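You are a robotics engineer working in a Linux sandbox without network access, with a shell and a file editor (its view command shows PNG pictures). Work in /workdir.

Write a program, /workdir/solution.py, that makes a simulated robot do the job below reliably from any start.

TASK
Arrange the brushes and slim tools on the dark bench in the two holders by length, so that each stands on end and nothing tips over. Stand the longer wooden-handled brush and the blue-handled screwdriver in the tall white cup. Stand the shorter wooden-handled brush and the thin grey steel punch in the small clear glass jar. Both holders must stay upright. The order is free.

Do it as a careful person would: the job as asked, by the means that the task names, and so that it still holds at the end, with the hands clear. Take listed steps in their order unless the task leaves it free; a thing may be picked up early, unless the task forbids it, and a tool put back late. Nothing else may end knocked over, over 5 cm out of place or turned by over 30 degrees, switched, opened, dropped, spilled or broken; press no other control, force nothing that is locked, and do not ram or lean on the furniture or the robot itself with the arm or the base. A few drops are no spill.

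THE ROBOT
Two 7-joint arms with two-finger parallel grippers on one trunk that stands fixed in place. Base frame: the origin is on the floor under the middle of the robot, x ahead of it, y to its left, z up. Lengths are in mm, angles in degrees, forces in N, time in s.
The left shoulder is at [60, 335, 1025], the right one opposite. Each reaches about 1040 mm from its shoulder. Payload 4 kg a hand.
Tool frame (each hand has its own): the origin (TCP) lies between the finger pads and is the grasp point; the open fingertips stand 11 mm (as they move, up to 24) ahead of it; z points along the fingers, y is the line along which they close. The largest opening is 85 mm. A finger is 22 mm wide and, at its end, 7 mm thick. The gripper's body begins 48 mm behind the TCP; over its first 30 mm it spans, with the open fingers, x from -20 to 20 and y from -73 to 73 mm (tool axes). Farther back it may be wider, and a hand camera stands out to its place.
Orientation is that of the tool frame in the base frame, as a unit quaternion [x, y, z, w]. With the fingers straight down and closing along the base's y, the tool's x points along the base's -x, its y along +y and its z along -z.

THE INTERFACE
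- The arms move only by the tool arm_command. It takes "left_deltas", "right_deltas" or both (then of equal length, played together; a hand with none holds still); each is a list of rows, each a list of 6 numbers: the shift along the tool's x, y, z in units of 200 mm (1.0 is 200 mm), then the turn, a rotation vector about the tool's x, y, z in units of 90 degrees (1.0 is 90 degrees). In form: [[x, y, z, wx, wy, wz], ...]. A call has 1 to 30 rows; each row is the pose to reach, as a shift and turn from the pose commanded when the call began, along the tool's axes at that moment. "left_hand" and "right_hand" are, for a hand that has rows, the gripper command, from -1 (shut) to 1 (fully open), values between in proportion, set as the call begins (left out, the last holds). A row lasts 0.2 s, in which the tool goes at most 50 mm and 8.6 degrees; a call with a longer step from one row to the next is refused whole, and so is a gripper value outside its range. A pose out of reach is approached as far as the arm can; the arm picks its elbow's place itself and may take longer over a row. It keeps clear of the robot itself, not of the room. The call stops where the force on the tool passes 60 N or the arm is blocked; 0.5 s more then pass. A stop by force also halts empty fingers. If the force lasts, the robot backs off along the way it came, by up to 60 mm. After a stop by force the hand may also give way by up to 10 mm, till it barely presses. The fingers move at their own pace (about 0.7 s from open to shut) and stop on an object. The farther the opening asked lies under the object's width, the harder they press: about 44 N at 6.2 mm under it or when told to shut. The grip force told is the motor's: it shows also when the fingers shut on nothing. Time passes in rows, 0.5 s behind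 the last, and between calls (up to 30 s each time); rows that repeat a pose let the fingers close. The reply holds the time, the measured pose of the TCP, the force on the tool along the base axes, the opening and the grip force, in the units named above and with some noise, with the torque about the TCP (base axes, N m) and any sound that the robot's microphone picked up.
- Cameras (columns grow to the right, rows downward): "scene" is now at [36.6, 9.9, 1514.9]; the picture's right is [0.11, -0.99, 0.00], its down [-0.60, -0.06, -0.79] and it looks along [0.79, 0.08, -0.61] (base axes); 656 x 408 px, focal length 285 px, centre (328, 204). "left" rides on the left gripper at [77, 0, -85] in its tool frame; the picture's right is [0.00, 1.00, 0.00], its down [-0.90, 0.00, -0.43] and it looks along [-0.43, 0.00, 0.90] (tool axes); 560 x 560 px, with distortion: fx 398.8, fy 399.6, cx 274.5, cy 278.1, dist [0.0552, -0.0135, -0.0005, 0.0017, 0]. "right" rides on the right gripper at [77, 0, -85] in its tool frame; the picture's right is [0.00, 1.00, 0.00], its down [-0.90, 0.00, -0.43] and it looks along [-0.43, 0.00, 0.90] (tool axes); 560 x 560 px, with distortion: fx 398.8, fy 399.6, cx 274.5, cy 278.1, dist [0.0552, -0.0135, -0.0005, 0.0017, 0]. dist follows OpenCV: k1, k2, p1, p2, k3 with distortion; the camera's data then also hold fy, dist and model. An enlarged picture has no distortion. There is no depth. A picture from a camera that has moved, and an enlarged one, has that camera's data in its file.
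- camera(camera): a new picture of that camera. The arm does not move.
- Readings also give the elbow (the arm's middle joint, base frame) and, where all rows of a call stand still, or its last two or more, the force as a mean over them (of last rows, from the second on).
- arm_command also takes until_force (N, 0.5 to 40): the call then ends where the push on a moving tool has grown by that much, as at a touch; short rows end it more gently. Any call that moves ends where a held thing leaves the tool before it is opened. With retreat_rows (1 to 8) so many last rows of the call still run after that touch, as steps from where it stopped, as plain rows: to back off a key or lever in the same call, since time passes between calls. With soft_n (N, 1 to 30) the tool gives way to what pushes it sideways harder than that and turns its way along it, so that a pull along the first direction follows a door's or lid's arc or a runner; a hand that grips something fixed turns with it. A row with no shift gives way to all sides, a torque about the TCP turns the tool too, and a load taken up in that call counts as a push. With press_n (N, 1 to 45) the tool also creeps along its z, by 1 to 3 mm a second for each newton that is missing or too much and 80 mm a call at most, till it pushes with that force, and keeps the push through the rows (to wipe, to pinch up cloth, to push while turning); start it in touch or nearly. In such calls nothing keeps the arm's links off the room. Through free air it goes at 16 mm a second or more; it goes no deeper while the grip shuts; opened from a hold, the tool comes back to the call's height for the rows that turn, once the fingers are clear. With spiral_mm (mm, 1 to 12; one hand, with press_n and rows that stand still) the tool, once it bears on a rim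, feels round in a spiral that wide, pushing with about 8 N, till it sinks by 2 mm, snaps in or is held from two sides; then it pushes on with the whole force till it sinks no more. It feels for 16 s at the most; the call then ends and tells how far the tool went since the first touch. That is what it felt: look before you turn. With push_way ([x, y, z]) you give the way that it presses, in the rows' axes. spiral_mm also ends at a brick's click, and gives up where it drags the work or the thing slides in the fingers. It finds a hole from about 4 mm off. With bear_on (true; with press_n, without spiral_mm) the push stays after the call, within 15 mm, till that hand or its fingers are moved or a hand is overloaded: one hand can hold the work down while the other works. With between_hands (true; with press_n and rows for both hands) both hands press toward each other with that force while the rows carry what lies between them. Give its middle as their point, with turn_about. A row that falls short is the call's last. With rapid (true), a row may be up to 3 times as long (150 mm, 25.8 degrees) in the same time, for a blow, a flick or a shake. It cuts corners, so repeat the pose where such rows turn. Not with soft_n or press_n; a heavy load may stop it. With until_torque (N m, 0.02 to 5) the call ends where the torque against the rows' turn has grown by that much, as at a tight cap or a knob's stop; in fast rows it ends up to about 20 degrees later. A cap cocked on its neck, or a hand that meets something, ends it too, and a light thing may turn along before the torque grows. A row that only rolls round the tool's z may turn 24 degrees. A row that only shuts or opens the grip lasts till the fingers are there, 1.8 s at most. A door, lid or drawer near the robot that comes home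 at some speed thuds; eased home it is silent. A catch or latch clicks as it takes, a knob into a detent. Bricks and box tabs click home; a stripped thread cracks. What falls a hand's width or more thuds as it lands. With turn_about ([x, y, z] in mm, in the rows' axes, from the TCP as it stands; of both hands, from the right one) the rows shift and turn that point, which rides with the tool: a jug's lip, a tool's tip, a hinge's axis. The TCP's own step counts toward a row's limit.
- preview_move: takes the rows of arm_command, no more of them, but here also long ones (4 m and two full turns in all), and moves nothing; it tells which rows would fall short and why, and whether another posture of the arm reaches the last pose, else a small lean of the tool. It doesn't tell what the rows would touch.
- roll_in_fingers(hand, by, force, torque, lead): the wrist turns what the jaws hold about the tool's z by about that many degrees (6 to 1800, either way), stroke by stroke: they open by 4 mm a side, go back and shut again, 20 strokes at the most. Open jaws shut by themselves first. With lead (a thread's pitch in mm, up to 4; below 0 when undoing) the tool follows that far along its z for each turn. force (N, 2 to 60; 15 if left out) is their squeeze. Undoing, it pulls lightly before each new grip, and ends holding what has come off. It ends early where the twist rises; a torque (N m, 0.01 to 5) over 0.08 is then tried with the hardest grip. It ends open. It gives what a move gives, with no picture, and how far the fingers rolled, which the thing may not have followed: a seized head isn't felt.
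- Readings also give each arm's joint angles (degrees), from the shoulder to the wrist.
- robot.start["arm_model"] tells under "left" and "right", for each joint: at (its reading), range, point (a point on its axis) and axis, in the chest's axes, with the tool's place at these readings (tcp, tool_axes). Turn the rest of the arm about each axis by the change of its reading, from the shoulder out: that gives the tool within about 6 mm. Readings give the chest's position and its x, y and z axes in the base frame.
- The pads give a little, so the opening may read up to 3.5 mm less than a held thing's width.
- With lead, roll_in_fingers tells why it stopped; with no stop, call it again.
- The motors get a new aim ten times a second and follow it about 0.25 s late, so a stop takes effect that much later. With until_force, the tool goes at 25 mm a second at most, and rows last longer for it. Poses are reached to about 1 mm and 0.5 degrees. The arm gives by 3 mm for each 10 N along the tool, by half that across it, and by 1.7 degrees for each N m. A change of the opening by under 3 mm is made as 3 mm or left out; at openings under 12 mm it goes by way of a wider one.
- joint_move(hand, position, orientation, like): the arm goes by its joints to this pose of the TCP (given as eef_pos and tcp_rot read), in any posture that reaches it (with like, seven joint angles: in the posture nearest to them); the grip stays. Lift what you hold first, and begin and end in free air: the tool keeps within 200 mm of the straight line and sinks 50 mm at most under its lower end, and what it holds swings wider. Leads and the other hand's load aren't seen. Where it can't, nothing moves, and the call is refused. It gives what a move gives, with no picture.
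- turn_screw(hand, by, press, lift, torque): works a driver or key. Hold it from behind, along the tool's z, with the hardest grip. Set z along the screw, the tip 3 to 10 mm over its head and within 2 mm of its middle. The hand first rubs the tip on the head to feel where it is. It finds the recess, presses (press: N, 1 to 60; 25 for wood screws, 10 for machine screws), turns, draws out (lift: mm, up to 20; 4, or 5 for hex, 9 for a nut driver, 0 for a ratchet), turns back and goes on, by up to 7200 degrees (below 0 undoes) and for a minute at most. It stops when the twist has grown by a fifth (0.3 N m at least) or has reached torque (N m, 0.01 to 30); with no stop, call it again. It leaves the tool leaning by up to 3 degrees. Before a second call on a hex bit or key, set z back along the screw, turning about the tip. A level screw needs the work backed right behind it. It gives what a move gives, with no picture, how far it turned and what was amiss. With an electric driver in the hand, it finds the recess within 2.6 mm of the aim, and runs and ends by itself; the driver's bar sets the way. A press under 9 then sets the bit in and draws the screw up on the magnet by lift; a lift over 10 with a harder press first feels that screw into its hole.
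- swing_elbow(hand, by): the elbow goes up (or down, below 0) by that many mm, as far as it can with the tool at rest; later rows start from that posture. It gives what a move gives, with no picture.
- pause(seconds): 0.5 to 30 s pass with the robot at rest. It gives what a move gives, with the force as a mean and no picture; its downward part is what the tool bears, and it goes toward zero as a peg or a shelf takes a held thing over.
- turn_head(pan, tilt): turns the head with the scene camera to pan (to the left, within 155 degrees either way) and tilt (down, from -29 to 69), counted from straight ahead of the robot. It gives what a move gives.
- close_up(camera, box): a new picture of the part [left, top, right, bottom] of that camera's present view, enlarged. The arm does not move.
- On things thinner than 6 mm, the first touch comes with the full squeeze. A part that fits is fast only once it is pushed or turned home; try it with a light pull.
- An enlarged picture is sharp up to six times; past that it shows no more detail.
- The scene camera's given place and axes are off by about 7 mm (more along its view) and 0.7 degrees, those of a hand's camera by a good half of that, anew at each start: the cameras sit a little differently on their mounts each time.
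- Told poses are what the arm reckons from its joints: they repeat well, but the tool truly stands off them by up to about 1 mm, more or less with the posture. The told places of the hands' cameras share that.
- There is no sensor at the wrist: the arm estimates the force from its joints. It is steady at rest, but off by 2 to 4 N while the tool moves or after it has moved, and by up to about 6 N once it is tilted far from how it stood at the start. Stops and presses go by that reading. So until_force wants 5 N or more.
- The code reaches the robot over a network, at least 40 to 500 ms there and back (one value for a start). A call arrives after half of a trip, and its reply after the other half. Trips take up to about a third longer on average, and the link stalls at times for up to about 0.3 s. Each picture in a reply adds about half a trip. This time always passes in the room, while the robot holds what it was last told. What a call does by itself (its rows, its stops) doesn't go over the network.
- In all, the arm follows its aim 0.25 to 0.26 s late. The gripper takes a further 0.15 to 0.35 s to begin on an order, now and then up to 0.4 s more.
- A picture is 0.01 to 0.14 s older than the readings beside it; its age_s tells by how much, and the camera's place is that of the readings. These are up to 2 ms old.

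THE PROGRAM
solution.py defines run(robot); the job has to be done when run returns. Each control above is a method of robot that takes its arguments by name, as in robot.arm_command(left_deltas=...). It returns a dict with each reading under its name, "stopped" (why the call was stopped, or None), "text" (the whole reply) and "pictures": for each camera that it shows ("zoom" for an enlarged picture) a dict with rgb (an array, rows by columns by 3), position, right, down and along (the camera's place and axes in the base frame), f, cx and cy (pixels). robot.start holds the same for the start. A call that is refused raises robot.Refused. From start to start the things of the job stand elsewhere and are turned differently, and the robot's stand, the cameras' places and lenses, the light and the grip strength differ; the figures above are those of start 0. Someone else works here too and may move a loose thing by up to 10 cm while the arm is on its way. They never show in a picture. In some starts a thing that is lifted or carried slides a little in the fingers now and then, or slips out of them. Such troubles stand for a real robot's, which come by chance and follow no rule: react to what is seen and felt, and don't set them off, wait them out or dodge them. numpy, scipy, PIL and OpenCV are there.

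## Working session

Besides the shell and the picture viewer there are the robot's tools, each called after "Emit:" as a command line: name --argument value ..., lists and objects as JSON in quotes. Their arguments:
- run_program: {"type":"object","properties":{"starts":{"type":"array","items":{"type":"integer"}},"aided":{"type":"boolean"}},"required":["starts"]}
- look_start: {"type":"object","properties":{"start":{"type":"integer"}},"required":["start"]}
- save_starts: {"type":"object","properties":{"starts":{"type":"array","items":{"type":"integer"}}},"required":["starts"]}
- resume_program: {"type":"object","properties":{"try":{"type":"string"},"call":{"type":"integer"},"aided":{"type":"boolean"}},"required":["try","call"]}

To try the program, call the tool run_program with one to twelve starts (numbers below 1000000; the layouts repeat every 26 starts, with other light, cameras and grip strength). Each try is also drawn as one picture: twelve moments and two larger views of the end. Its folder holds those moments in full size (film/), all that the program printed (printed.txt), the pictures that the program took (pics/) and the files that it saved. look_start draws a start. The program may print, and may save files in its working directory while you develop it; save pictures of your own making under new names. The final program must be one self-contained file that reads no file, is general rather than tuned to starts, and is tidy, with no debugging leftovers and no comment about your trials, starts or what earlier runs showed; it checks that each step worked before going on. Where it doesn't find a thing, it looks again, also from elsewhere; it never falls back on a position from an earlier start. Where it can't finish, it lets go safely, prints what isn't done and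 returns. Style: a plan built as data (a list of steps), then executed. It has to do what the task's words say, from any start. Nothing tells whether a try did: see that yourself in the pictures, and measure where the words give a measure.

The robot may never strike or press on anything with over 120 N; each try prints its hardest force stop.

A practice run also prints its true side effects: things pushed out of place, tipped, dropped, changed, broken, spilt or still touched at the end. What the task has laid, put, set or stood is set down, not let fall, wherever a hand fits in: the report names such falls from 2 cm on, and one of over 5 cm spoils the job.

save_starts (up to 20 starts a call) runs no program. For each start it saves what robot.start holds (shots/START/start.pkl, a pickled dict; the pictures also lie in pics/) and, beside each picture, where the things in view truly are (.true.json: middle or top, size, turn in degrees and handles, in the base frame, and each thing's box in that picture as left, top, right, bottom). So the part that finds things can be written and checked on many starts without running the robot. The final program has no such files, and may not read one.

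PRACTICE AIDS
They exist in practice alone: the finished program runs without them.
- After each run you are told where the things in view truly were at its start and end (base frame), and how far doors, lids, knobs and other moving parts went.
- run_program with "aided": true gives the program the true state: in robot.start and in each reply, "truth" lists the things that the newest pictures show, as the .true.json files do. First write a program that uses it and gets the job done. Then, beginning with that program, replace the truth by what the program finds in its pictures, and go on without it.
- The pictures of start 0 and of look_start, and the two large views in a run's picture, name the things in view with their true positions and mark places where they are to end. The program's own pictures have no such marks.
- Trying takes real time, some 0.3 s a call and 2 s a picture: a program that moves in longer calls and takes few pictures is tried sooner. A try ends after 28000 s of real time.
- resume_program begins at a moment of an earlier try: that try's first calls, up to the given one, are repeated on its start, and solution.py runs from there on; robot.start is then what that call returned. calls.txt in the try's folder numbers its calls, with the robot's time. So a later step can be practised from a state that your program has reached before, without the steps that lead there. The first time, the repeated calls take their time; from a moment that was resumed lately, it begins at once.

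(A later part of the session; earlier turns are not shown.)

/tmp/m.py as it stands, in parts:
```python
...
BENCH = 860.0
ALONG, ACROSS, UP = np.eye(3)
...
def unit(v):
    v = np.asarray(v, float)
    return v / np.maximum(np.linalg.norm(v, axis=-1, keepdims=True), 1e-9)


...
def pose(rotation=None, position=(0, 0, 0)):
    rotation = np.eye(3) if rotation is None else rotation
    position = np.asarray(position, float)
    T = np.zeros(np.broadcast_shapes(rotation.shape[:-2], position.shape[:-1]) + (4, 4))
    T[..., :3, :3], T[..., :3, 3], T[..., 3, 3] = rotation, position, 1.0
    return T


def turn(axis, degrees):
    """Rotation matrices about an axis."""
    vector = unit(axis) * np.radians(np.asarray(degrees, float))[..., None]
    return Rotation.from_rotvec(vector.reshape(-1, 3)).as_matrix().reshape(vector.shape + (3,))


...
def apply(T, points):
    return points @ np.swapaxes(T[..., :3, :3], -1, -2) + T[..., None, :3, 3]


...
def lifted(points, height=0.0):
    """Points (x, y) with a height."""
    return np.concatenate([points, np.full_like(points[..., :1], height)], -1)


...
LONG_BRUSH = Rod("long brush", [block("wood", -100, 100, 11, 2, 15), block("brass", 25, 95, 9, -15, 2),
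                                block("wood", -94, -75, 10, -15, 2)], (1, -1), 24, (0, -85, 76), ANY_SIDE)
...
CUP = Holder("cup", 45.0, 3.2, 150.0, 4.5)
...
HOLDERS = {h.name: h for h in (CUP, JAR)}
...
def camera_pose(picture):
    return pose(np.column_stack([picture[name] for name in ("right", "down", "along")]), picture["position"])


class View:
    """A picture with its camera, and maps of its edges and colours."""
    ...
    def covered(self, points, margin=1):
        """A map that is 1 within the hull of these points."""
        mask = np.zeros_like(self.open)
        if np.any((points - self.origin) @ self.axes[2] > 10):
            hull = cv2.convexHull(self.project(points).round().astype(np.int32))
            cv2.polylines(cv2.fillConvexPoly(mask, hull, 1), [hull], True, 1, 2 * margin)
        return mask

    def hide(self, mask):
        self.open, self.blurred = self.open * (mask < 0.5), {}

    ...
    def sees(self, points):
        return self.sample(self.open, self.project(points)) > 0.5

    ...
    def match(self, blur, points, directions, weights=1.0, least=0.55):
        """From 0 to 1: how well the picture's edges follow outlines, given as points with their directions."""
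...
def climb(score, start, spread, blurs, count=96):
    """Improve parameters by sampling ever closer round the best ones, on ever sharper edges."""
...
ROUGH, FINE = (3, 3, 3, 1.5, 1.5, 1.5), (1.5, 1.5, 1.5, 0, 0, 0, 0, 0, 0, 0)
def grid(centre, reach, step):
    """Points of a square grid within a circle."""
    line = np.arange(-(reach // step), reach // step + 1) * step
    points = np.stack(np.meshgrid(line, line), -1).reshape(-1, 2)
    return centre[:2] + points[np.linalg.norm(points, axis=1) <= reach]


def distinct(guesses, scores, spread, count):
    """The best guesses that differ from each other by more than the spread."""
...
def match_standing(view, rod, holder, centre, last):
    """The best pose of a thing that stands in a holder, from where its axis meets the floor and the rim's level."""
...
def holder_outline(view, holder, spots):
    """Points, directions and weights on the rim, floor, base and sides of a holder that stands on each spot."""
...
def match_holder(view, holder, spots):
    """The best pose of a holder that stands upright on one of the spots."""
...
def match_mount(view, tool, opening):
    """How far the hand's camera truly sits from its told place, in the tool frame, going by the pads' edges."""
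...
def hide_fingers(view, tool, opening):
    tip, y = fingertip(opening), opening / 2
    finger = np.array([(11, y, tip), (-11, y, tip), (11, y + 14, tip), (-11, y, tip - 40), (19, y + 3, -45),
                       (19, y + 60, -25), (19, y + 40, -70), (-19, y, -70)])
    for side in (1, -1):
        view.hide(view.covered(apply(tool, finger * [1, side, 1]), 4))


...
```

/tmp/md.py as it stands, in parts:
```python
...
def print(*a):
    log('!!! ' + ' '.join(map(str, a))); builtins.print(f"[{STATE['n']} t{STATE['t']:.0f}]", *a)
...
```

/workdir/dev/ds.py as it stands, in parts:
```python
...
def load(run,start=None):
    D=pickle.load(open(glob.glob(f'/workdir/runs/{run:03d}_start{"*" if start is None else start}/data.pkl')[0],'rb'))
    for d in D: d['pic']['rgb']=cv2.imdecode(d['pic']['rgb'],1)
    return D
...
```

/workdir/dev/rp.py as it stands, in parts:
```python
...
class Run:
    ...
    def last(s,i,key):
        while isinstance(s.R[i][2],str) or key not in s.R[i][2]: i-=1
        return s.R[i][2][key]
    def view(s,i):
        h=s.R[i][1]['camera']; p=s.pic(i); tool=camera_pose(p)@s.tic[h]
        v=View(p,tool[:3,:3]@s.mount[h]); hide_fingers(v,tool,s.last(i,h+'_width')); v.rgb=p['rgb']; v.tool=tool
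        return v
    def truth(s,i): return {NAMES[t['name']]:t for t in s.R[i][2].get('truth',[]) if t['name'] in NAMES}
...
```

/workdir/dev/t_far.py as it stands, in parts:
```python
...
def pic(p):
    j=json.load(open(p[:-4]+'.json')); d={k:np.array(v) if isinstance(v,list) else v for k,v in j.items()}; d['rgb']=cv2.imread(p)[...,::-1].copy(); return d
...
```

View /workdir/v/a.png

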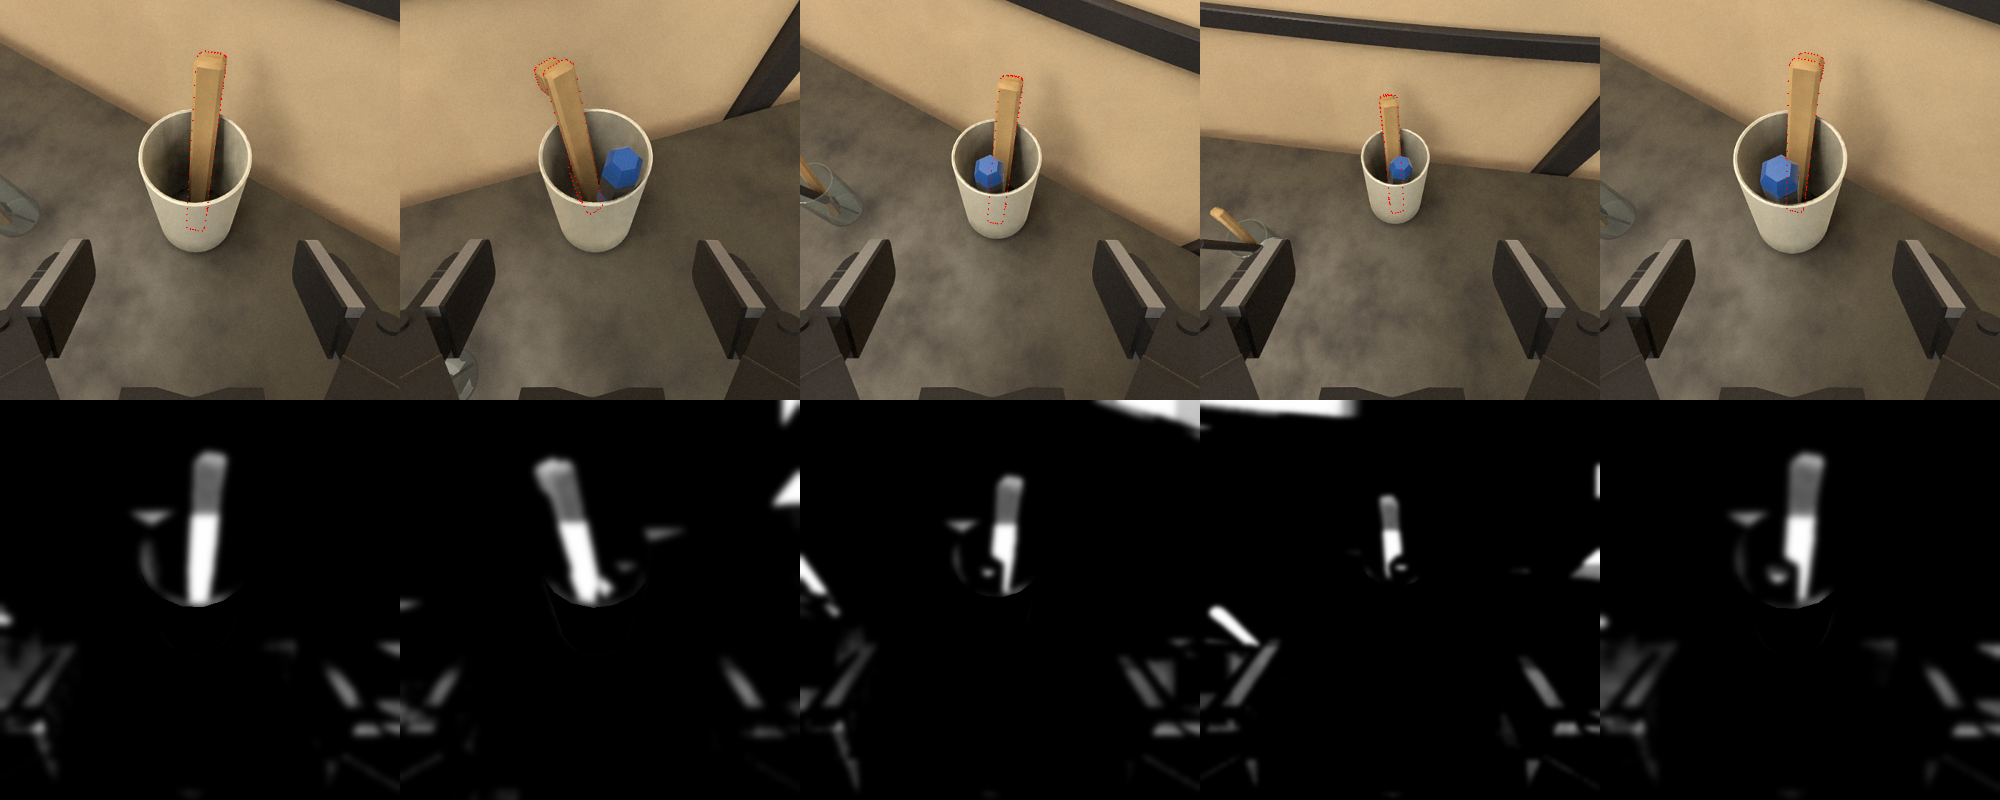

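```bash
cd /workdir; cat dev/t_absent.py; cat dev/mk_stand.py | head -50; sed -n 1,400p dev/p4_plan.py | grep -n "def " 
```

```text
"""Quality for a second thing that is NOT in the holder."""
import sys; sys.argv=['',sys.argv[1],'x']; sys.path.insert(0,'/workdir/dev')
from t_stand import *
R={r['tag']:r for r in pickle.load(open('/tmp/stand_first.pkl','rb'))}
def absent(d):
    v,h=view(d); r=R[d['tag']]; v.hide_thing(M.RODS[r['rod']],r['T'],1); rod=M.PUNCH if h is M.JAR else M.SCREWDRIVER
    extra=[M.pose(M.turn(M.ACROSS,90),d['T'][:3,3]+[-10,0,90])] if sys.argv[1]=='m' else []
    return rod.name,d['tag'],M.match_standing(v,rod,h,d['T'][:3,3],*extra)[0]
if __name__=='__main__':
    S=[d for d in D if d['tag'] in R and d['tag']!='016_start10:191' and d['tag']!='016_start10:195']
    with Pool(2) as p: O=p.map(absent,S,2)
    for n in ('punch','screwdriver'):
        o=[x for x in O if x[0]==n]; print(n,len(o),np.percentile([x[2] for x in o],[50,90,100]).round(2),[(x[1],round(float(x[2]),2)) for x in o if x[2]>.27])
"""Data set of holder views with true places of the contents -> /workdir/dev/stand.pkl"""
import sys,re,glob,json; sys.path.insert(0,'/workdir/dev')
from rp import *
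from t_far import pic
D=[]
def add(tag,p,tool,mount,holder,near,truth,full):
    v=View(p,tool[:3,:3]@mount); hide_fingers(v,tool,85.)
    q,T=match_holder(v,holder,grid(np.array(near[:2],float),12,1))
    if q>.25: D.append(dict(tag=tag,pic=dict(p,rgb=cv2.imencode('.png',p['rgb'])[1]),tool=tool,mount=mount,holder=holder.name,T=T,truth=truth,near=np.array(near),full=full))
for f in sorted(glob.glob('/workdir/runs/*/trace.txt')):
    name=f.split('/')[-2]
    if int(name[:3]) not in (12,16,17,18,19,20,26): continue
    calls={}; n=None
    for l in open(f):
        if m:=re.match(r'(\d+) --- camera',l): n=int(m[1])
        if m:=re.search(r'standing (.*) q',l): calls.setdefault(n,[]).append(m[1])
    if not calls: continue
    r=Run(name); seen=set()
    for n,rods in calls.items():
        h=r.R[n][1]['camera']; t=r.truth(n); holder=dict((a.name,b) for a,b in TASKS)[rods[0]]
        if r.last(n,h+'_width')<80 or holder.name not in t or any(x not in t for x in rods) or (tuple(rods) in seen and len(rods)>1): continue
        seen.add(tuple(rods)); p=r.pic(n); tool=camera_pose(p)@r.tic[h]
        add(f'{name}:{n}',p,tool,r.mount[h],holder,t[holder.name]['centre'],{x:t[x] for x in rods},True)
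END={13:[(927,-57,929),(923,-70),(909,-80,934),(854,-208,965),(844,-196),(821,-193,954)],14:[(935,-116,929),(934,-101),(931,-93,928),(938,-367,960),(910,-355),(889,-346,954)],
15:[(866,-35,930),(865,-29),(850,-24,934),(1011,-210,960),(982,-219),(961,-222,954)],16:[(802,190,929),(789,187),(776,177,934),(678,-52,964),(659,-49),(638,-40,954)],
17:[(979,157,929),(976,148),(968,134,934),(909,-36,959),(882,-43),(883,-65,954)],18:[(825,106,929),(824,116),(814,129,934),(848,-117,960),(818,-120),(815,-96,954)],
19:[(737,37,929),(731,49),(735,65,934),(699,-181,964),(687,-197),(677,-218,954)],20:[(797,413,929),(791,404),(781,391,934),(729,-105,964),(713,-93),(694,-81,954)],
21:[(787,255,928),(777,261),(779,264,931),(812,-105,960),(790,-125),(788,-148,954)],22:[(578,123,929),(568,121),(551,124,934),(620,16,960),(606,-11),(594,-31,954)],
23:[(915,99,930),(912,93),(897,100,934),(541,-257,964),(523,-263),(501,-269,954)],24:[(982,104,929),(976,92),(984,92,928),(1011,-253,959),(984,-248),None],
25:[(770,351,929),(755,356),(747,355,928),(1036,-70,960),(1010,-83),None]}
for s,(sb,jar,pu,lb,cup,sd) in END.items():
    d=glob.glob(f'/workdir/runs/0{27 if s<19 else 32}_start{s}')[0]; st=pickle.load(open(f'/workdir/shots/{s}/start.pkl','rb'))
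    pics=[p for p in sorted(glob.glob(d+'/pics/*.png')) if 'left' in p or 'right' in p]
    items=[(pics[-2],CUP,cup,{'long brush':lb,'screwdriver':sd}),(pics[-1],JAR,jar,{'short brush':sb,'punch':pu})]
    items+=[(f'{d}/pics/{n}_right.png',CUP,cup,{'long brush':lb}) for n in {24:(241,259,285),25:(173,191,237)}.get(s,())]
    for f,holder,near,t in items:
        h='left' if 'left' in f.split('/')[-1] else 'right'; T0=pose(Rotation.from_quat(st[h+'_tcp_rot']).as_matrix(),st[h+'_eef_pos']); p0=st['pictures'][h]
        p=pic(f); add(f'{s}:{f[-13:-4]}',p,camera_pose(p)@np.linalg.inv(camera_pose(p0))@T0,match_mount(View(p0),T0,85.)[1],holder,near,{k:{'centre':c} for k,c in t.items() if c},False)
pickle.dump(D,open('/workdir/dev/stand.pkl','wb')); print(len(D),Counter(tuple(d['truth']) for d in D))
19:    def kind(self):
56:def nominal_load(rod, lying, style):
71:def plan_grip(rod, lying, style, world, near=None):
94:def plan_lift(hand, joints, load, grip, world):
96:    def drawback(end):
110:def standing(load, facing, spot, height, lean=0.0, toward=UP):
119:def plan_insertion(hand, load, holder, world, near=None, thorough=True):
129:    def hand_room(poses):
132:    def course(facing, spot):
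136:    def leaning(facing, spot):
148:    def freest_spot(facing):
190:def insertion_costs(rod, lying, holder, world, tilts):
202:def plan_direct(rod, lying, costs, world, skews=(0, 12, -12)):
216:def plan_laying(hand, load, world, costs, start):
244:def plan_relay(rod, lying, costs, world, tried):
246:    def drawback(grip):
264:def plan_looks(hand, target, size, world, near, load, stances):
```

```bash
cd /workdir; cat > dev/contact.py <<'E'
"""Contact sheet of the hand pictures of a try: contact.py FOLDER first last"""
import sys,glob,cv2,numpy as np,os
d=sys.argv[1]; a,b=int(sys.argv[2]),int(sys.argv[3]); t=[]
for p in sorted(glob.glob(f'/workdir/runs/{d}/pics/*.png')):
    n=os.path.basename(p)[:-4]
    if a<=int(n[:3])<=b and ('left' in n or 'right' in n):
        im=cv2.resize(cv2.imread(p),(220,220),interpolation=cv2.INTER_AREA); cv2.putText(im,n,(5,18),0,0.55,(255,255,255),2); t.append(im)
while len(t)%9: t.append(t[0]*0)
cv2.imwrite('/workdir/v/a.png',np.vstack([np.hstack(t[i:i+9]) for i in range(0,len(t),9)]))
E
python3 dev/contact.py 035_start39 130 480; ls runs/035_start39/pics | grep png | wc -l
```

```text
81
```

View /workdir/v/a.png

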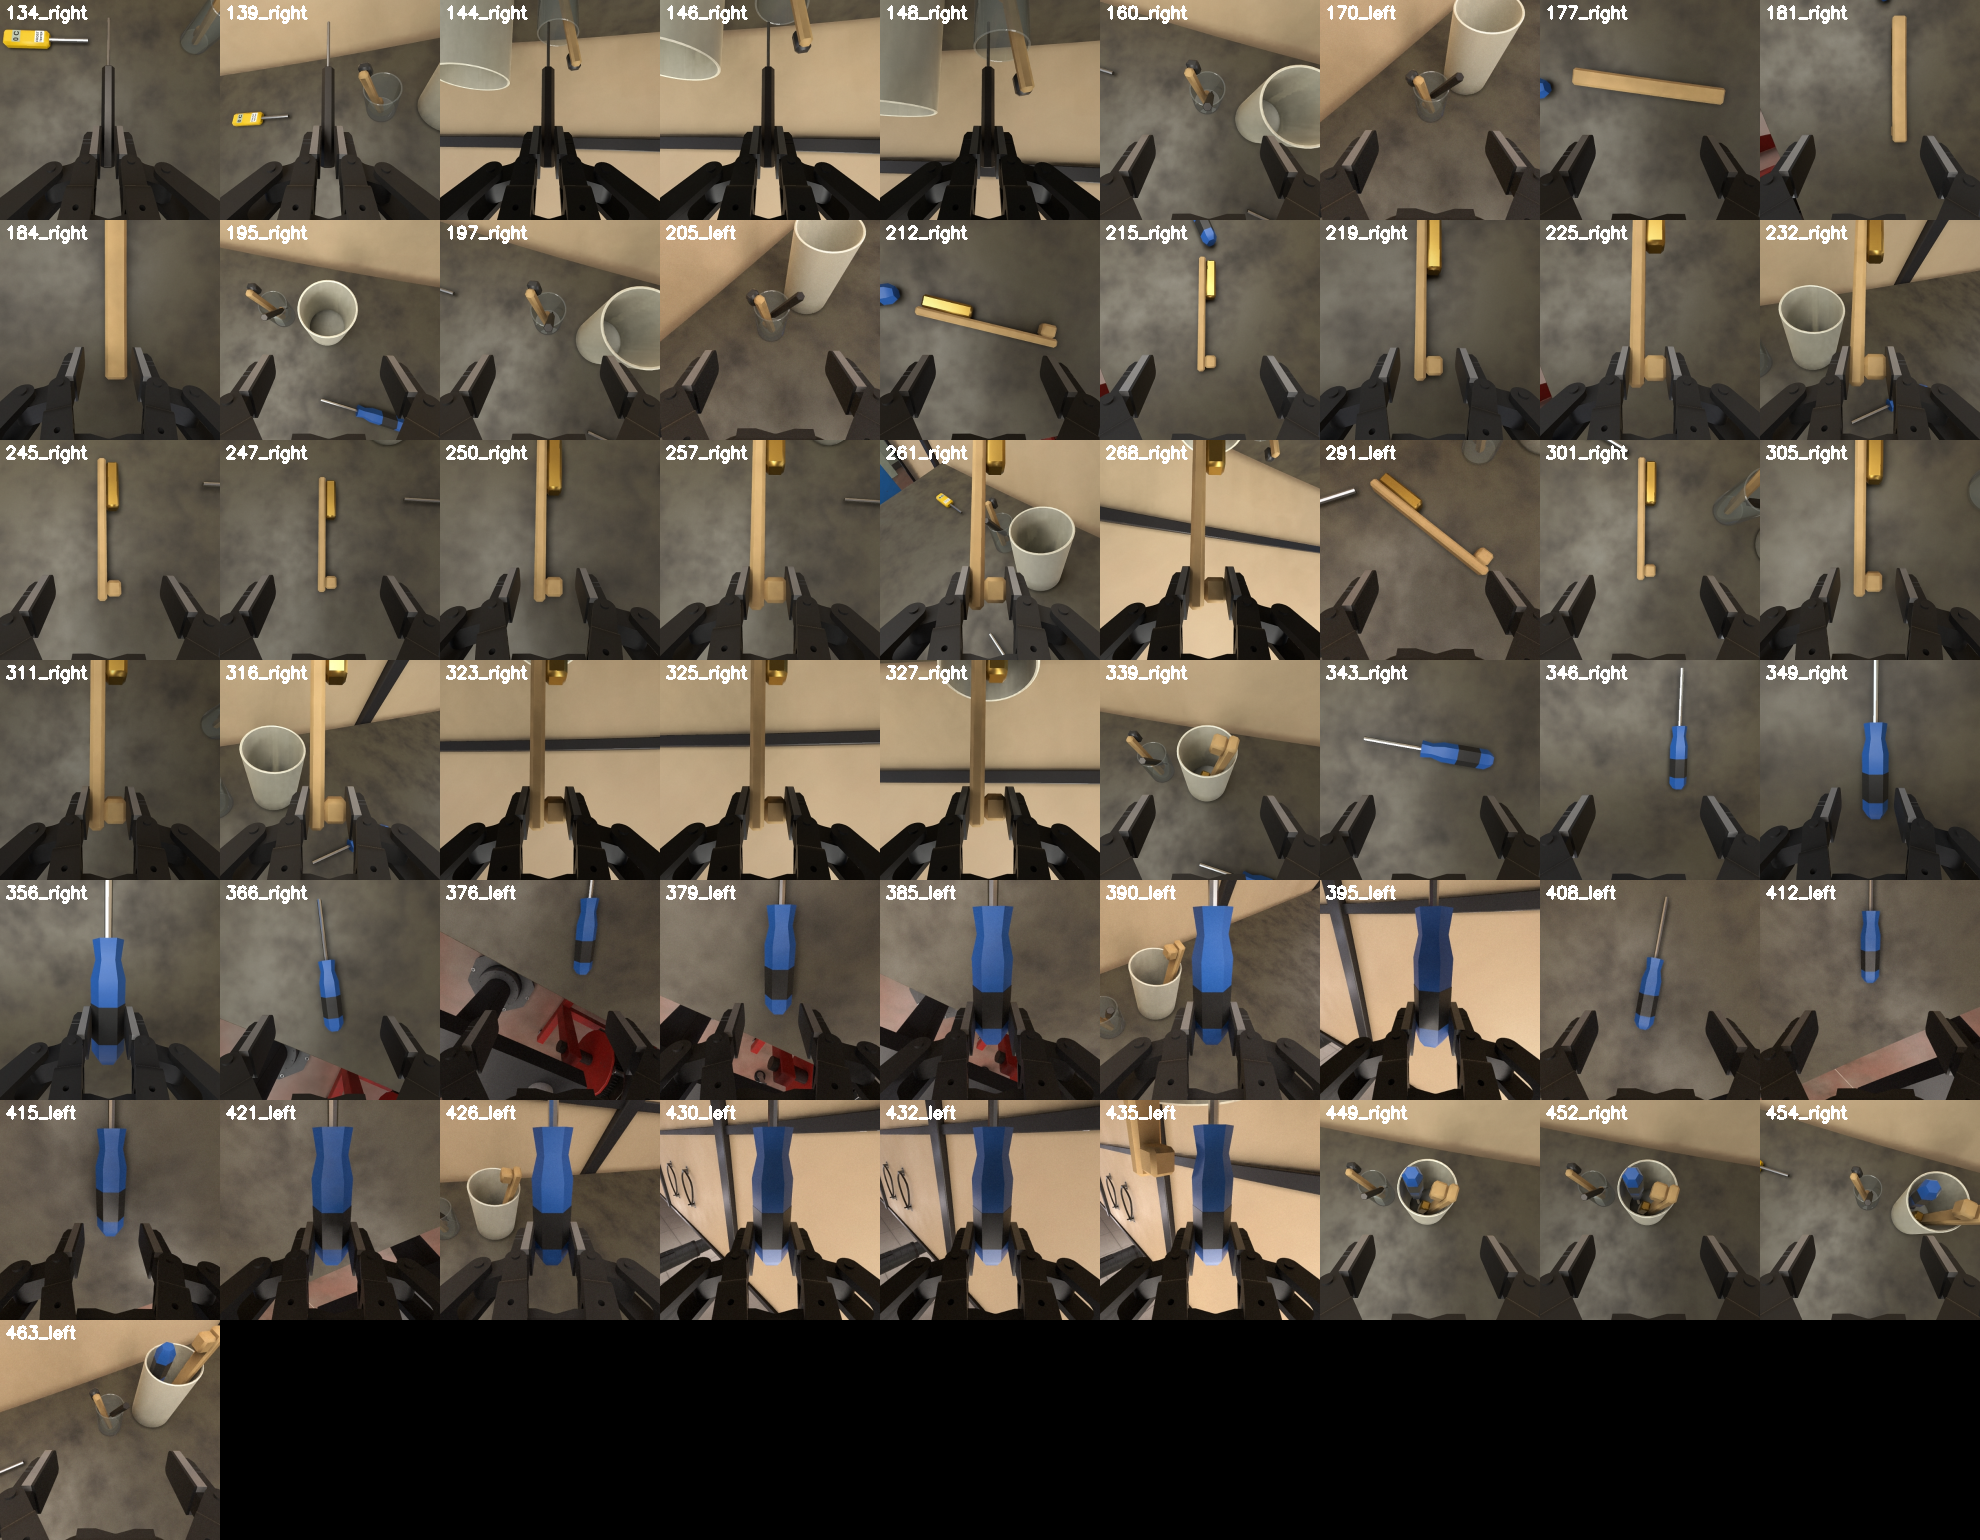

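```bash
cd /workdir; cat > dev/t_empty.py <<'E'
"""Quality of the long brush in a cup that is empty."""
import sys,glob; sys.path[:0]=['/tmp','/workdir/dev']
from rp import *
from multiprocessing import Pool
def one(name):
    r=Run(name); out=[]
    for i,(call,args,reply) in enumerate(r.R):
        if call!='camera' or args['camera']=='scene' or isinstance(reply,str): continue
        h=args['camera']; t=r.truth(i)
        if 'cup' not in t or r.last(i,h+'_width')<80: continue
        if any(n in t and t[n]['centre'][2]>900 for n in ('long brush','screwdriver')): continue
        v=r.view(i); c=np.array(t['cup']['centre'],float)
        if np.linalg.norm(c-v.origin)>500 or v.sees(apply(pose(None,[*c[:2],BENCH]),CUP.corners)).mean()<.95: continue
        q,T=match_holder(v,CUP,grid(c[:2],12,1))
        if q<.42: continue
        v.hide(v.covered(apply(T,CUP.corners))-v.covered(apply(T,CUP.rim)))
        L=pose(turn(ACROSS,100),T[:3,3]+[15,0,100])
        out.append((name,i,round(float(match_standing(v,LONG_BRUSH,CUP,T[:3,3],L)[0]),2)))
        if len(out)==2: break
    return out
if __name__=='__main__':
    names=[f.split('/')[-2] for f in sorted(glob.glob('/workdir/runs/*/replies.pkl')) if int(f.split('/')[-2][:3]) in (17,19,20,26)]
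    with Pool(2) as p: O=[x for o in p.map(one,names,1) for x in o]
    print(len(O),np.percentile([x[2] for x in O],[50,90,100]),sorted(O,key=lambda x:-x[2])[:6])
E
time OMP_NUM_THREADS=1 python3 dev/t_empty.py
```

```text
56 [0.07 0.1  0.12] [('020_start88', 17, 0.12), ('017_start32', 19, 0.11), ('020_start87', 19, 0.11), ('026_start113', 18, 0.11), ('017_start30', 18, 0.1), ('020_start84', 142, 0.1)]
real	2m13.014s
user	4m17.950s
sys	0m1.966s
```

```bash
cd /workdir; time OMP_NUM_THREADS=1 timeout 560 python3 dev/t_stand.py m 'long brush' all; sed -n 105,200p dev/p4_plan.py
```

```text
long brush 1 75 err [0.9 1.6 3.  3.5 7.7] q [0.29 0.45 0.46 0.52 0.66] dtilt [0.4 1.4 4.9] t 4.1
     [('24:241_right', 0.61, 8)]
long brush 2 76 err [ 0.8  1.1  3.9  7.9 15.1] q [0.33 0.39 0.45 0.51 0.6 ] dtilt [ 0.5  3.1 15.5] t 4.2
     [('017_start35:191', 0.4, 9), ('017_start36:180', 0.43, 15), ('020_start88:187', 0.37, 10)]
                and room.min() >= min(room[0], 30) and berth.min() >= min(berth[0], 0)):
            return end
    return grip.high


def standing(load, facing, spot, height, lean=0.0, toward=UP):
    """Tool pose that faces this way and holds the load on end over a spot, its lowest point at this height."""
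    in_tool = axes(-load.foot * load.grip[:3, 0], UP)
    R = turn(np.cross(UP, toward), lean) @ axes(UP, heading(facing)) @ in_tool.T
    foot = R @ load.foot_point()
    lowest = (apply(load.grip, load.rod.corners) @ R[2]).min()
    return pose(R, (np.asarray(spot) - foot) * [1, 1, 0] + UP * (height - lowest))


def plan_insertion(hand, load, holder, world, near=None, thorough=True):
    """The best way to stand the load in the holder, or None."""
    others = world.without(load.rod.name)
    contents = others.contents(holder.name)
    vessel = World({n: world.places[n] for n in [holder.name] + contents})
    around = others.without(holder.name, *contents)
    centre, floor = world.places[holder.name][:3, 3], BENCH + holder.floor
    skin = apply(load.grip, load.rod.skin)
    body = hand_beads(load.width + 10)

    def hand_room(poses):
        return vessel.clearance(apply(poses, body[:, :3]), body[:, 3])

    def course(facing, spot):
        hover, deep = standing(load, facing, spot, holder.top + 15), standing(load, facing, spot, floor + 8)
        return [shifted(hover, -45 * heading(facing))] + list(between(hover, deep, 5))

    def leaning(facing, spot):
        """The pose nearest to the wall in which the load leans outward; the first thing leans to a side."""
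        toward = unit(spot - centre) if contents else max(heading(facing + np.array([90, -90])), key=centre.dot)
        for lean in (5, 2.5, 0) if contents else (10, 8, 0):
            slide = np.arange(-14, 30, 0.5)[:, None] * toward
            poses = standing(load, facing, spot + slide, floor, lean, toward)
            fits = (vessel.clearance(apply(poses, skin), 0) > 2) & (hand_room(poses) > 1.5)
            fits &= np.linalg.norm((spot + slide - centre)[:, :2], axis=1) < holder.bore
            if fits.any():
                return poses[np.flatnonzero(fits)[-1]]
        return standing(load, facing, spot, floor)

    def freest_spot(facing):
        drops = np.linspace(0, holder.height - holder.floor, 4)[:, None] * UP
        sweep = (apply(standing(load, facing, np.zeros(3), floor), skin[::2]) + drops[:, None]).reshape(-1, 3)
        spot, reach = centre, holder.bore - 4
        for _ in range(3):
            spots = spot + lifted(np.array(list(itertools.product(np.linspace(-reach, reach, 7), repeat=2))))
            spots = spots[np.linalg.norm(spots - centre, axis=1) < holder.bore]
            slack = np.minimum(vessel.clearance(sweep + spots[:, None] * [1, 1, 0], 0),
                               hand_room(standing(load, facing, spots, floor)) + 5)
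            spot, reach = spots[np.argmax(slack)], reach / 3
        return spot, slack.max()

    radial = bearing(centre - SHOULDER[hand])
    options = []
    for facing in radial + np.array([0, 8, -8, 16, -16, 25, -25, 35, -35, 50, -50, 65, -65, 85, -85]):
        poses = course(facing, centre)
        cost, joints = best_posture(hand, poses, others, near)
        if joints is not None:
            room = around.clear_of(np.array(poses), hand_beads(0, load))
            tops = [apply(world.places[n], RODS[n].corners) for n in contents]
            behind = sum(max(0.5 - unit((c[np.argmax(c[:, 2])] - centre) * [1, 1, 0]) @ heading(facing), 0) for c in tops)
            if room > 6:
                options.append((cost + crowding(room, 40) + 2 * behind, facing))
    best = None
    for cost, facing in sorted(options)[:5 if thorough else 3]:
        if best and (cost > best.cost or not thorough):
            break
        spot, slack = freest_spot(facing)
        if slack < 2:
            continue
        poses, rest = course(facing, spot), leaning(facing, spot)
        away = shifted(rest, -70 * rest[:3, 2] + 10 * UP)
        joints = best_posture(hand, poses + [rest, away], others, near)[1]
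        path = np.array(poses + [rest, away])
        if joints is None or around.clear_of(path, body) < 5 or vessel.clear_of(path, body) < 0:
            continue
        cost += crowding(slack, 9)
        if not best or cost < best.cost:
            best = Insertion(poses[0], poses[1], poses[-1], rest, away, joints, cost, slack)
    return best


def insertion_costs(rod, lying, holder, world, tilts):
    """For each style of grip from which the thing could be stood in the holder, what that costs."""
    costs, on_its_side = {}, rod is LONG_BRUSH and abs(lying[2, 2]) < 0.5
    firmest = max(TILTS) if on_its_side else TILTS[0]
    for hand, foot, tilt in itertools.product(HANDS, rod.feet, tilts):
        style = Style(hand, foot, tilt)
        way = plan_insertion(hand, nominal_load(rod, lying, style)[2], holder, world, thorough=False)
        if way:
            costs[style] = way.cost + abs(tilt - firmest) / (12 if rod is PUNCH or on_its_side else 20)
    return costs

real	5m20.216s
user	10m32.454s
sys	0m1.138s
```

```bash
cd /workdir; python3 - <<'E'
import cv2,numpy as np
d='runs/035_start41/pics/'
t=[cv2.imread(d+n+'.png') for n in ('258_right','263_right','269_right')]
cv2.imwrite('v/a.png',np.hstack(t))
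E
OMP_NUM_THREADS=1 python3 - <<'E'
import sys; sys.path[:0]=['/tmp','/workdir/dev']
from t_far import *
for n in ('258_right','263_right','269_right','301_right'):
    p=pic(f'/workdir/runs/035_start41/pics/{n}.png'); v=View(p)
    q,T=match_holder(v,CUP,grid(np.array((981,-219.),float),20,1))
    print(n,round(q,2),T[:2,3].round(),'dist',np.linalg.norm(T[:3,3]-v.origin).round(),'in view',v.sees(apply(T,CUP.corners)).mean().round(2))
E
sed -n 264,310p dev/p4_plan.py
```

```text
258_right 0.54 [ 986. -217.] dist 380.0 in view 1.0
263_right 0.38 [ 988. -220.] dist 412.0 in view 1.0
269_right 0.37 [ 986. -214.] dist 412.0 in view 1.0
301_right 0.51 [ 986. -217.] dist 427.0 in view 1.0
def plan_looks(hand, target, size, world, near, load, stances):
    """Costs, tool poses, joint angles and lines of sight with which the hand's camera sees a ball of this size."""
    radial = bearing(target - SHOULDER[hand])
    beads = hand_beads(FULL_OPENING, load)
    in_the_way = World({n: T for n, T in world.places.items() if np.linalg.norm((T[:3, 3] - target)[:2]) > size})
    for (elevation, distance), swing, aside, spin in itertools.product(
            stances, (0, 25, -25, 55, -55), (-19, 19) if load else (0,), (1, -1)):
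        ray = np.cos(np.radians(elevation)) * heading(radial + swing) - np.sin(np.radians(elevation)) * UP
        R = axes(ray, spin * heading(radial + swing - 90)) @ turn(ACROSS, aside) @ turn(ALONG, -8)
        T = pose(R, target - distance * ray) @ np.linalg.inv(CAMERA_IN_TOOL)
        cost, joints = best_posture(hand, [T], world, near)
        balls = apply(T, beads[:, :3]), beads[:, 3]
        if joints is None or world.room(*balls) < 30:
            continue
        cost += np.clip((10 - world.berth(*balls)) / 10, 0, 3)
        sight = target + np.r_[np.linspace(-distance, -size - 20, 12), (BENCH - target[2]) / ray[2]][:, None] * ray
        cost += 2 * crowding(in_the_way.clearance(sight, 0), size + 10)
        cost += abs(stances[0][0] - elevation) / 40 + (distance - stances[0][1]) / 150
        if load:
            cost += 2 * world.peril((T @ load.grip)[:3, 3])
        yield cost, T, joints, distance * ray
```

View /workdir/v/a.png

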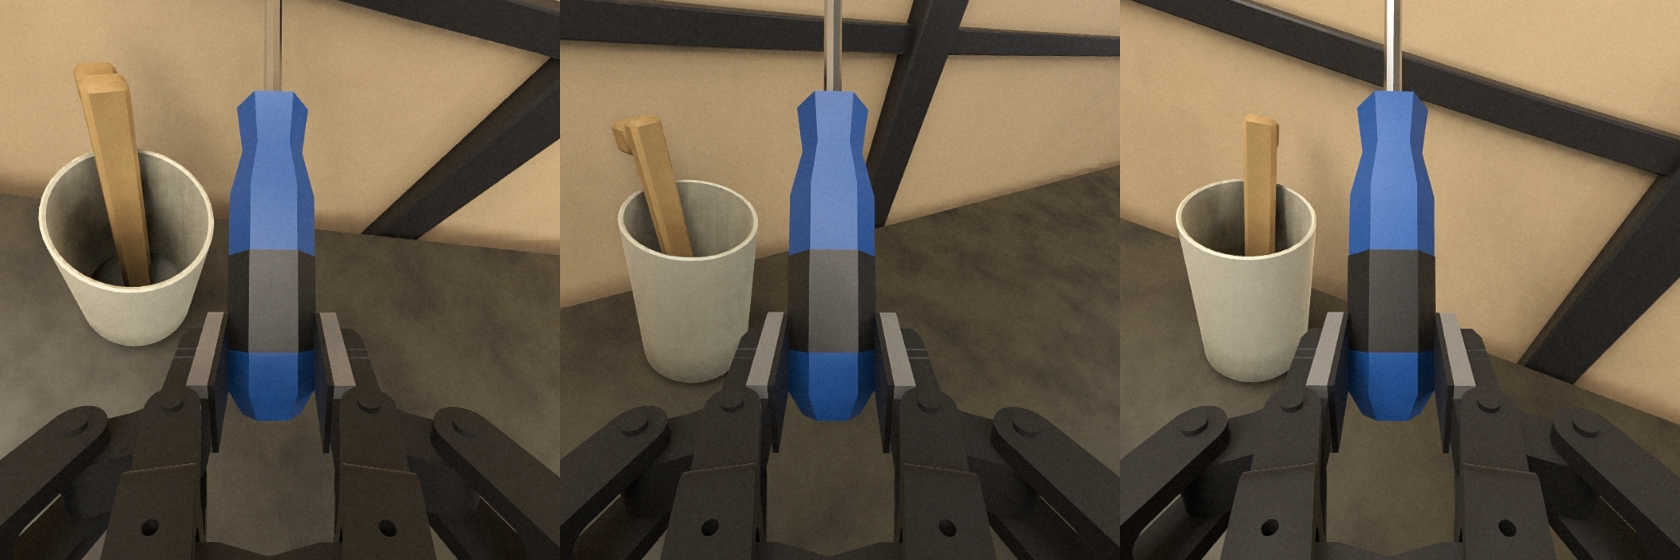

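Emit:
save_starts --starts '[39,40,41,42,50,51]'

```text
shots/39: start.pkl, pics/000_scene.true.json, pics/000_right.true.json, pics/000_left.true.json
shots/40: start.pkl, pics/000_scene.true.json, pics/000_right.true.json, pics/000_left.true.json
shots/41: start.pkl, pics/000_scene.true.json, pics/000_right.true.json, pics/000_left.true.json
shots/42: start.pkl, pics/000_scene.true.json, pics/000_right.true.json, pics/000_left.true.json
shots/50: start.pkl, pics/000_scene.true.json, pics/000_right.true.json, pics/000_left.true.json
shots/51: start.pkl, pics/000_scene.true.json, pics/000_right.true.json, pics/000_left.true.json
```

```bash
cd /workdir; cat > dev/t_mount.py <<'E'
import sys; sys.path[:0]=['/tmp','/workdir/dev']
from t_far import *
def views(run,s,names,width=85.):
    st=pickle.load(open(f'/workdir/shots/{s}/start.pkl','rb'))
    for n in names:
        h=n.split('_')[1]; T0=pose(Rotation.from_quat(st[h+'_tcp_rot']).as_matrix(),st[h+'_eef_pos']); p0=st['pictures'][h]
        mq,mount=match_mount(View(p0),T0,85.); p=pic(f'/workdir/runs/{run:03d}_start{s}/pics/{n}.png')
        tool=camera_pose(p)@np.linalg.inv(camera_pose(p0))@T0; v=View(p,tool[:3,:3]@mount); v.rgb=p['rgb']; v.tool=tool; v.mount=(mq,mount)
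        yield n,v
if __name__=='__main__':
  for n,v in views(35,41,('236_right','258_right','263_right','269_right','301_right','322_right','326_right','328_right','450_right')):
    out=[]
    for dz in (-9,-6,-3,0,3,6,9):
        w=copy(v); w.origin=v.origin+dz*UP; q,T=match_holder(w,CUP,grid(np.array((981,-219.),float),20,1)); out.append((round(float(q),2),*T[:2,3].round().astype(int).tolist()))
    print(n,out)
  print(v.mount)
E
OMP_NUM_THREADS=1 python3 dev/t_mount.py
```

```text
236_right [(0.37, 980, -224), (0.42, 982, -221), (0.64, 982, -220), (0.49, 983, -219), (0.42, 985, -219), (0.4, 987, -219), (0.33, 985, -216)]
258_right [(0.37, 982, -218), (0.46, 981, -219), (0.67, 982, -218), (0.45, 983, -218), (0.4, 985, -219), (0.37, 987, -220), (0.34, 987, -220)]
263_right [(0.35, 975, -217), (0.46, 978, -217), (0.57, 981, -218), (0.39, 984, -219), (0.38, 989, -218), (0.34, 992, -219), (0.31, 994, -225)]
269_right [(0.38, 975, -223), (0.44, 978, -220), (0.57, 981, -218), (0.39, 983, -216), (0.39, 987, -212), (0.36, 988, -211), (0.32, 991, -209)]
301_right [(0.38, 977, -220), (0.45, 979, -219), (0.59, 981, -218), (0.48, 983, -218), (0.39, 985, -218), (0.4, 988, -219), (0.35, 989, -219)]
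322_right [(0.4, 982, -218), (0.43, 980, -218), (0.62, 982, -218), (0.4, 983, -219), (0.43, 985, -218), (0.37, 986, -218), (0.33, 987, -218)]
326_right [(0.41, 982, -220), (0.46, 980, -221), (0.59, 982, -220), (0.51, 983, -219), (0.4, 984, -219), (0.43, 987, -219), (0.4, 989, -218)]
328_right [(0.46, 982, -220), (0.49, 980, -220), (0.53, 982, -219), (0.5, 984, -219), (0.42, 986, -219), (0.39, 988, -220), (0.39, 990, -221)]
450_right [(0.39, 980, -223), (0.41, 983, -219), (0.63, 982, -219), (0.47, 983, -219), (0.41, 985, -219), (0.39, 987, -218), (0.33, 985, -215)]
(np.float64(0.7000188235844723), array([-1.7985918 ,  1.40545698, -3.26783061]))
```

```bash
cd /workdir; mkdir -p dev_old/v22; cp dev/p[1-6]*.py dev_old/v22/; cp /tmp/m.py /tmp/m22.py
cat > dev/mk_holders.py <<'E'
"""Hand views of holders with their true places -> /workdir/dev/holders.pkl"""
import sys,glob; sys.path[:0]=['/tmp','/workdir/dev']
from rp import *
D=[]
for f in sorted(glob.glob('/workdir/runs/*/replies.pkl')):
    name=f.split('/')[-2]
    if int(name[:3]) not in (12,16,17,18,19,20,26): continue
    r=Run(name)
    for i,(call,args,reply) in enumerate(r.R):
        if call!='camera' or args['camera']=='scene' or isinstance(reply,str): continue
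        h=args['camera']; t=r.truth(i); p=reply['pictures'][h]; tool=camera_pose(p)@r.tic[h]
        for n,holder in HOLDERS.items():
            if n not in t or abs(t[n]['centre'][2]-BENCH-holder.height/2)>2: continue
            c=np.array([*t[n]['centre'][:2],BENCH],float); ray=c+UP*holder.height-p['position']
            if np.linalg.norm(c-p['position'])<560 and unit(ray)@p['along']>0.9 and ray[2]<-60:
                D.append(dict(tag=f'{name}:{i}',run=name,hand=h,pic=p,tool=tool,mount=r.mount[h],width=r.last(i,h+'_width'),holder=n,c=c))
pickle.dump(D,open('/workdir/dev/holders.pkl','wb')); print(len(D),Counter(d['holder'] for d in D),len({d['run'] for d in D}))
E
OMP_NUM_THREADS=1 python3 dev/mk_holders.py; grep -n "holder_outline\|match_holder" dev/*.py | grep -v "^dev/t_\|^dev/mk_"
```

```text
1182 Counter({'jar': 663, 'cup': 519}) 67
dev/p35_eyes.py:121:                quality, T = match_holder(view, thing, area)
dev/p35_eyes.py:158:        points, directions, weights = holder_outline(view, holder, spots)
dev/p3_vision.py:241:def holder_outline(view, holder, spots):
dev/p3_vision.py:261:def match_holder(view, holder, spots):
dev/p3_vision.py:264:        return view.match(blur, *holder_outline(view, holder, numbers))
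dev/p6_dev.py:54:wrap(G, 'match_holder', lambda r, dt, v, h, s: r[0] > .15 and log(f"      {h.name} q{r[0]:.2f} {off(h.name, r[1])} {dt:.1f}s"))
dev/tv.py:19:        P=holder_outline(v,HOLDERS[name],T[:2,3])[0] if name in HOLDERS else apply(T,outline(v,RODS[name],T)[0])
```

```bash
cd /workdir; cat > dev/t_depth.py <<'E'
import sys,pickle,time; sys.path[:0]=['/tmp','/workdir/dev']
from m22 import *
from multiprocessing import Pool
D=pickle.load(open('/workdir/dev/holders.pkl','rb'))
def match_deep(view,holder,spots,pen=0.02):
    def score(numbers, blur):
        return view.match(blur, *holder_outline(view, holder, numbers))
    def deep(numbers, blur):
        points, directions, weights = holder_outline(view, holder, numbers[..., :2])
        ray = unit(lifted(numbers[..., :2], holder.top) - view.origin)
        return view.match(blur, points + (numbers[..., 2:] * ray)[..., None, :], directions, weights) - pen*np.log1p((numbers[..., 2] / 4) ** 2)
    scores = np.concatenate([score(some, 1.5) for some in np.array_split(spots, 1 + len(spots) // 5000)])
    fits = [climb(deep, [*spot,0], [1.5, 1.5, 3], FINE, 64) for spot in distinct(spots, scores, 6, 5)]
    best = max(fits, key=lambda n: deep(n, 0))
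    return deep(best,0),best[:2],best[2]*unit(lifted(best[:2], holder.top) - view.origin)
def one(d):
    v=View(dict(d['pic'],rgb=cv2.imdecode(d['pic']['rgb'],1)),d['tool'][:3,:3]@d['mount']); hide_fingers(v,d['tool'],d['width']); h=HOLDERS[d['holder']]
    spots=grid(d['c']+[.7,.6,0],30,2); t=time.process_time(); q0,T=match_holder(v,h,spots); t0=time.process_time()-t
    t=time.process_time(); q1,xy,shift=match_deep(v,h,spots); t1=time.process_time()-t
    inview=v.sees(apply(pose(None,d['c']),h.corners)).mean()
    return dict(tag=d['tag'],run=d['run'],hand=d['hand'],holder=d['holder'],load=d['width']<80,q0=q0,q1=q1,e0=T[:2,3]-d['c'][:2],e1=xy-d['c'][:2],shift=shift,t0=t0,t1=t1,inview=inview,elev=np.degrees(np.arcsin(-unit(d['c']+UP*h.height-v.origin)[2])))
if __name__=='__main__':
    with Pool(2) as p: R=p.map(one,D,8)
    pickle.dump(R,open('/tmp/depth.pkl','wb'))
E
time OMP_NUM_THREADS=1 python3 dev/t_depth.py; python3 - <<'E'
import pickle,numpy as np
R=pickle.load(open('/tmp/depth.pkl','rb'))
for h in ('cup','jar'):
  for load in (False,True):
    r=[x for x in R if x['holder']==h and x['load']==load and x['inview']>.85]
    P=lambda v,p:np.percentile(v,p).round(2)
    print(h,'load',load,len(r))
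    for k in ('q0','q1'): print('  ',k,P([x[k] for x in r],[0,1,5,10,50,90]))
    for n,f in (('old',lambda x:x['e0']),('new flat',lambda x:x['e1']),('new 3d',lambda x:x['e1']+x['shift'][:2])): print('  ',n,P([np.linalg.norm(f(x)) for x in r],[50,75,90,97,100]))
    print('   dz',P([x['shift'][2] for x in r],[0,3,10,50,90,97,100]),'t',np.mean([x['t0'] for x in r]).round(2),np.mean([x['t1'] for x in r]).round(2))
E
```

```text
cup load False 296
   q0 [0.48 0.51 0.56 0.58 0.68 0.8 ]
   q1 [0.52 0.53 0.59 0.62 0.71 0.83]
   old [1.21 1.58 2.07 2.93 3.84]
   new flat [1.22 1.6  2.09 2.93 3.66]
   new 3d [1.18 1.49 1.92 2.98 3.39]
   dz [-1.33 -0.85 -0.27  0.64  1.17  1.6   3.51] t 0.07 0.09
cup load True 99
   q0 [0.19 0.23 0.28 0.33 0.59 0.7 ]
   q1 [0.19 0.23 0.3  0.34 0.62 0.72]
   old [ 2.05  4.12  8.75 22.02 42.65]
   new flat [ 1.95  4.1   8.92 17.48 43.36]
   new 3d [ 1.84  3.78  6.11  9.68 45.84]
   dz [-1.8  -1.23 -0.72  0.12  1.03  1.21  1.68] t 0.07 0.09
jar load False 307
   q0 [0.26 0.28 0.31 0.33 0.42 0.58]
   q1 [0.27 0.28 0.31 0.33 0.42 0.58]
   old [1.34 1.79 2.25 2.97 3.71]
   new flat [1.34 1.78 2.27 2.98 3.71]
   new 3d [1.33 1.78 2.26 2.93 3.67]
   dz [-2.01 -1.4  -0.93 -0.11  0.65  1.03  1.69] t 0.07 0.09
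jar load True 179
   q0 [0.06 0.07 0.11 0.16 0.42 0.56]
   q1 [0.06 0.07 0.11 0.16 0.42 0.57]
   old [ 1.55  2.33 13.18 31.91 39.67]
   new flat [ 1.55  2.33  8.69 31.87 38.93]
   new 3d [ 1.45  2.3   8.74 31.82 38.58]
   dz [-2.15 -1.39 -1.15 -0.29  0.52  0.93  4.93] t 0.07 0.09
real	1m58.179s
user	3m46.158s
sys	0m5.923s
```

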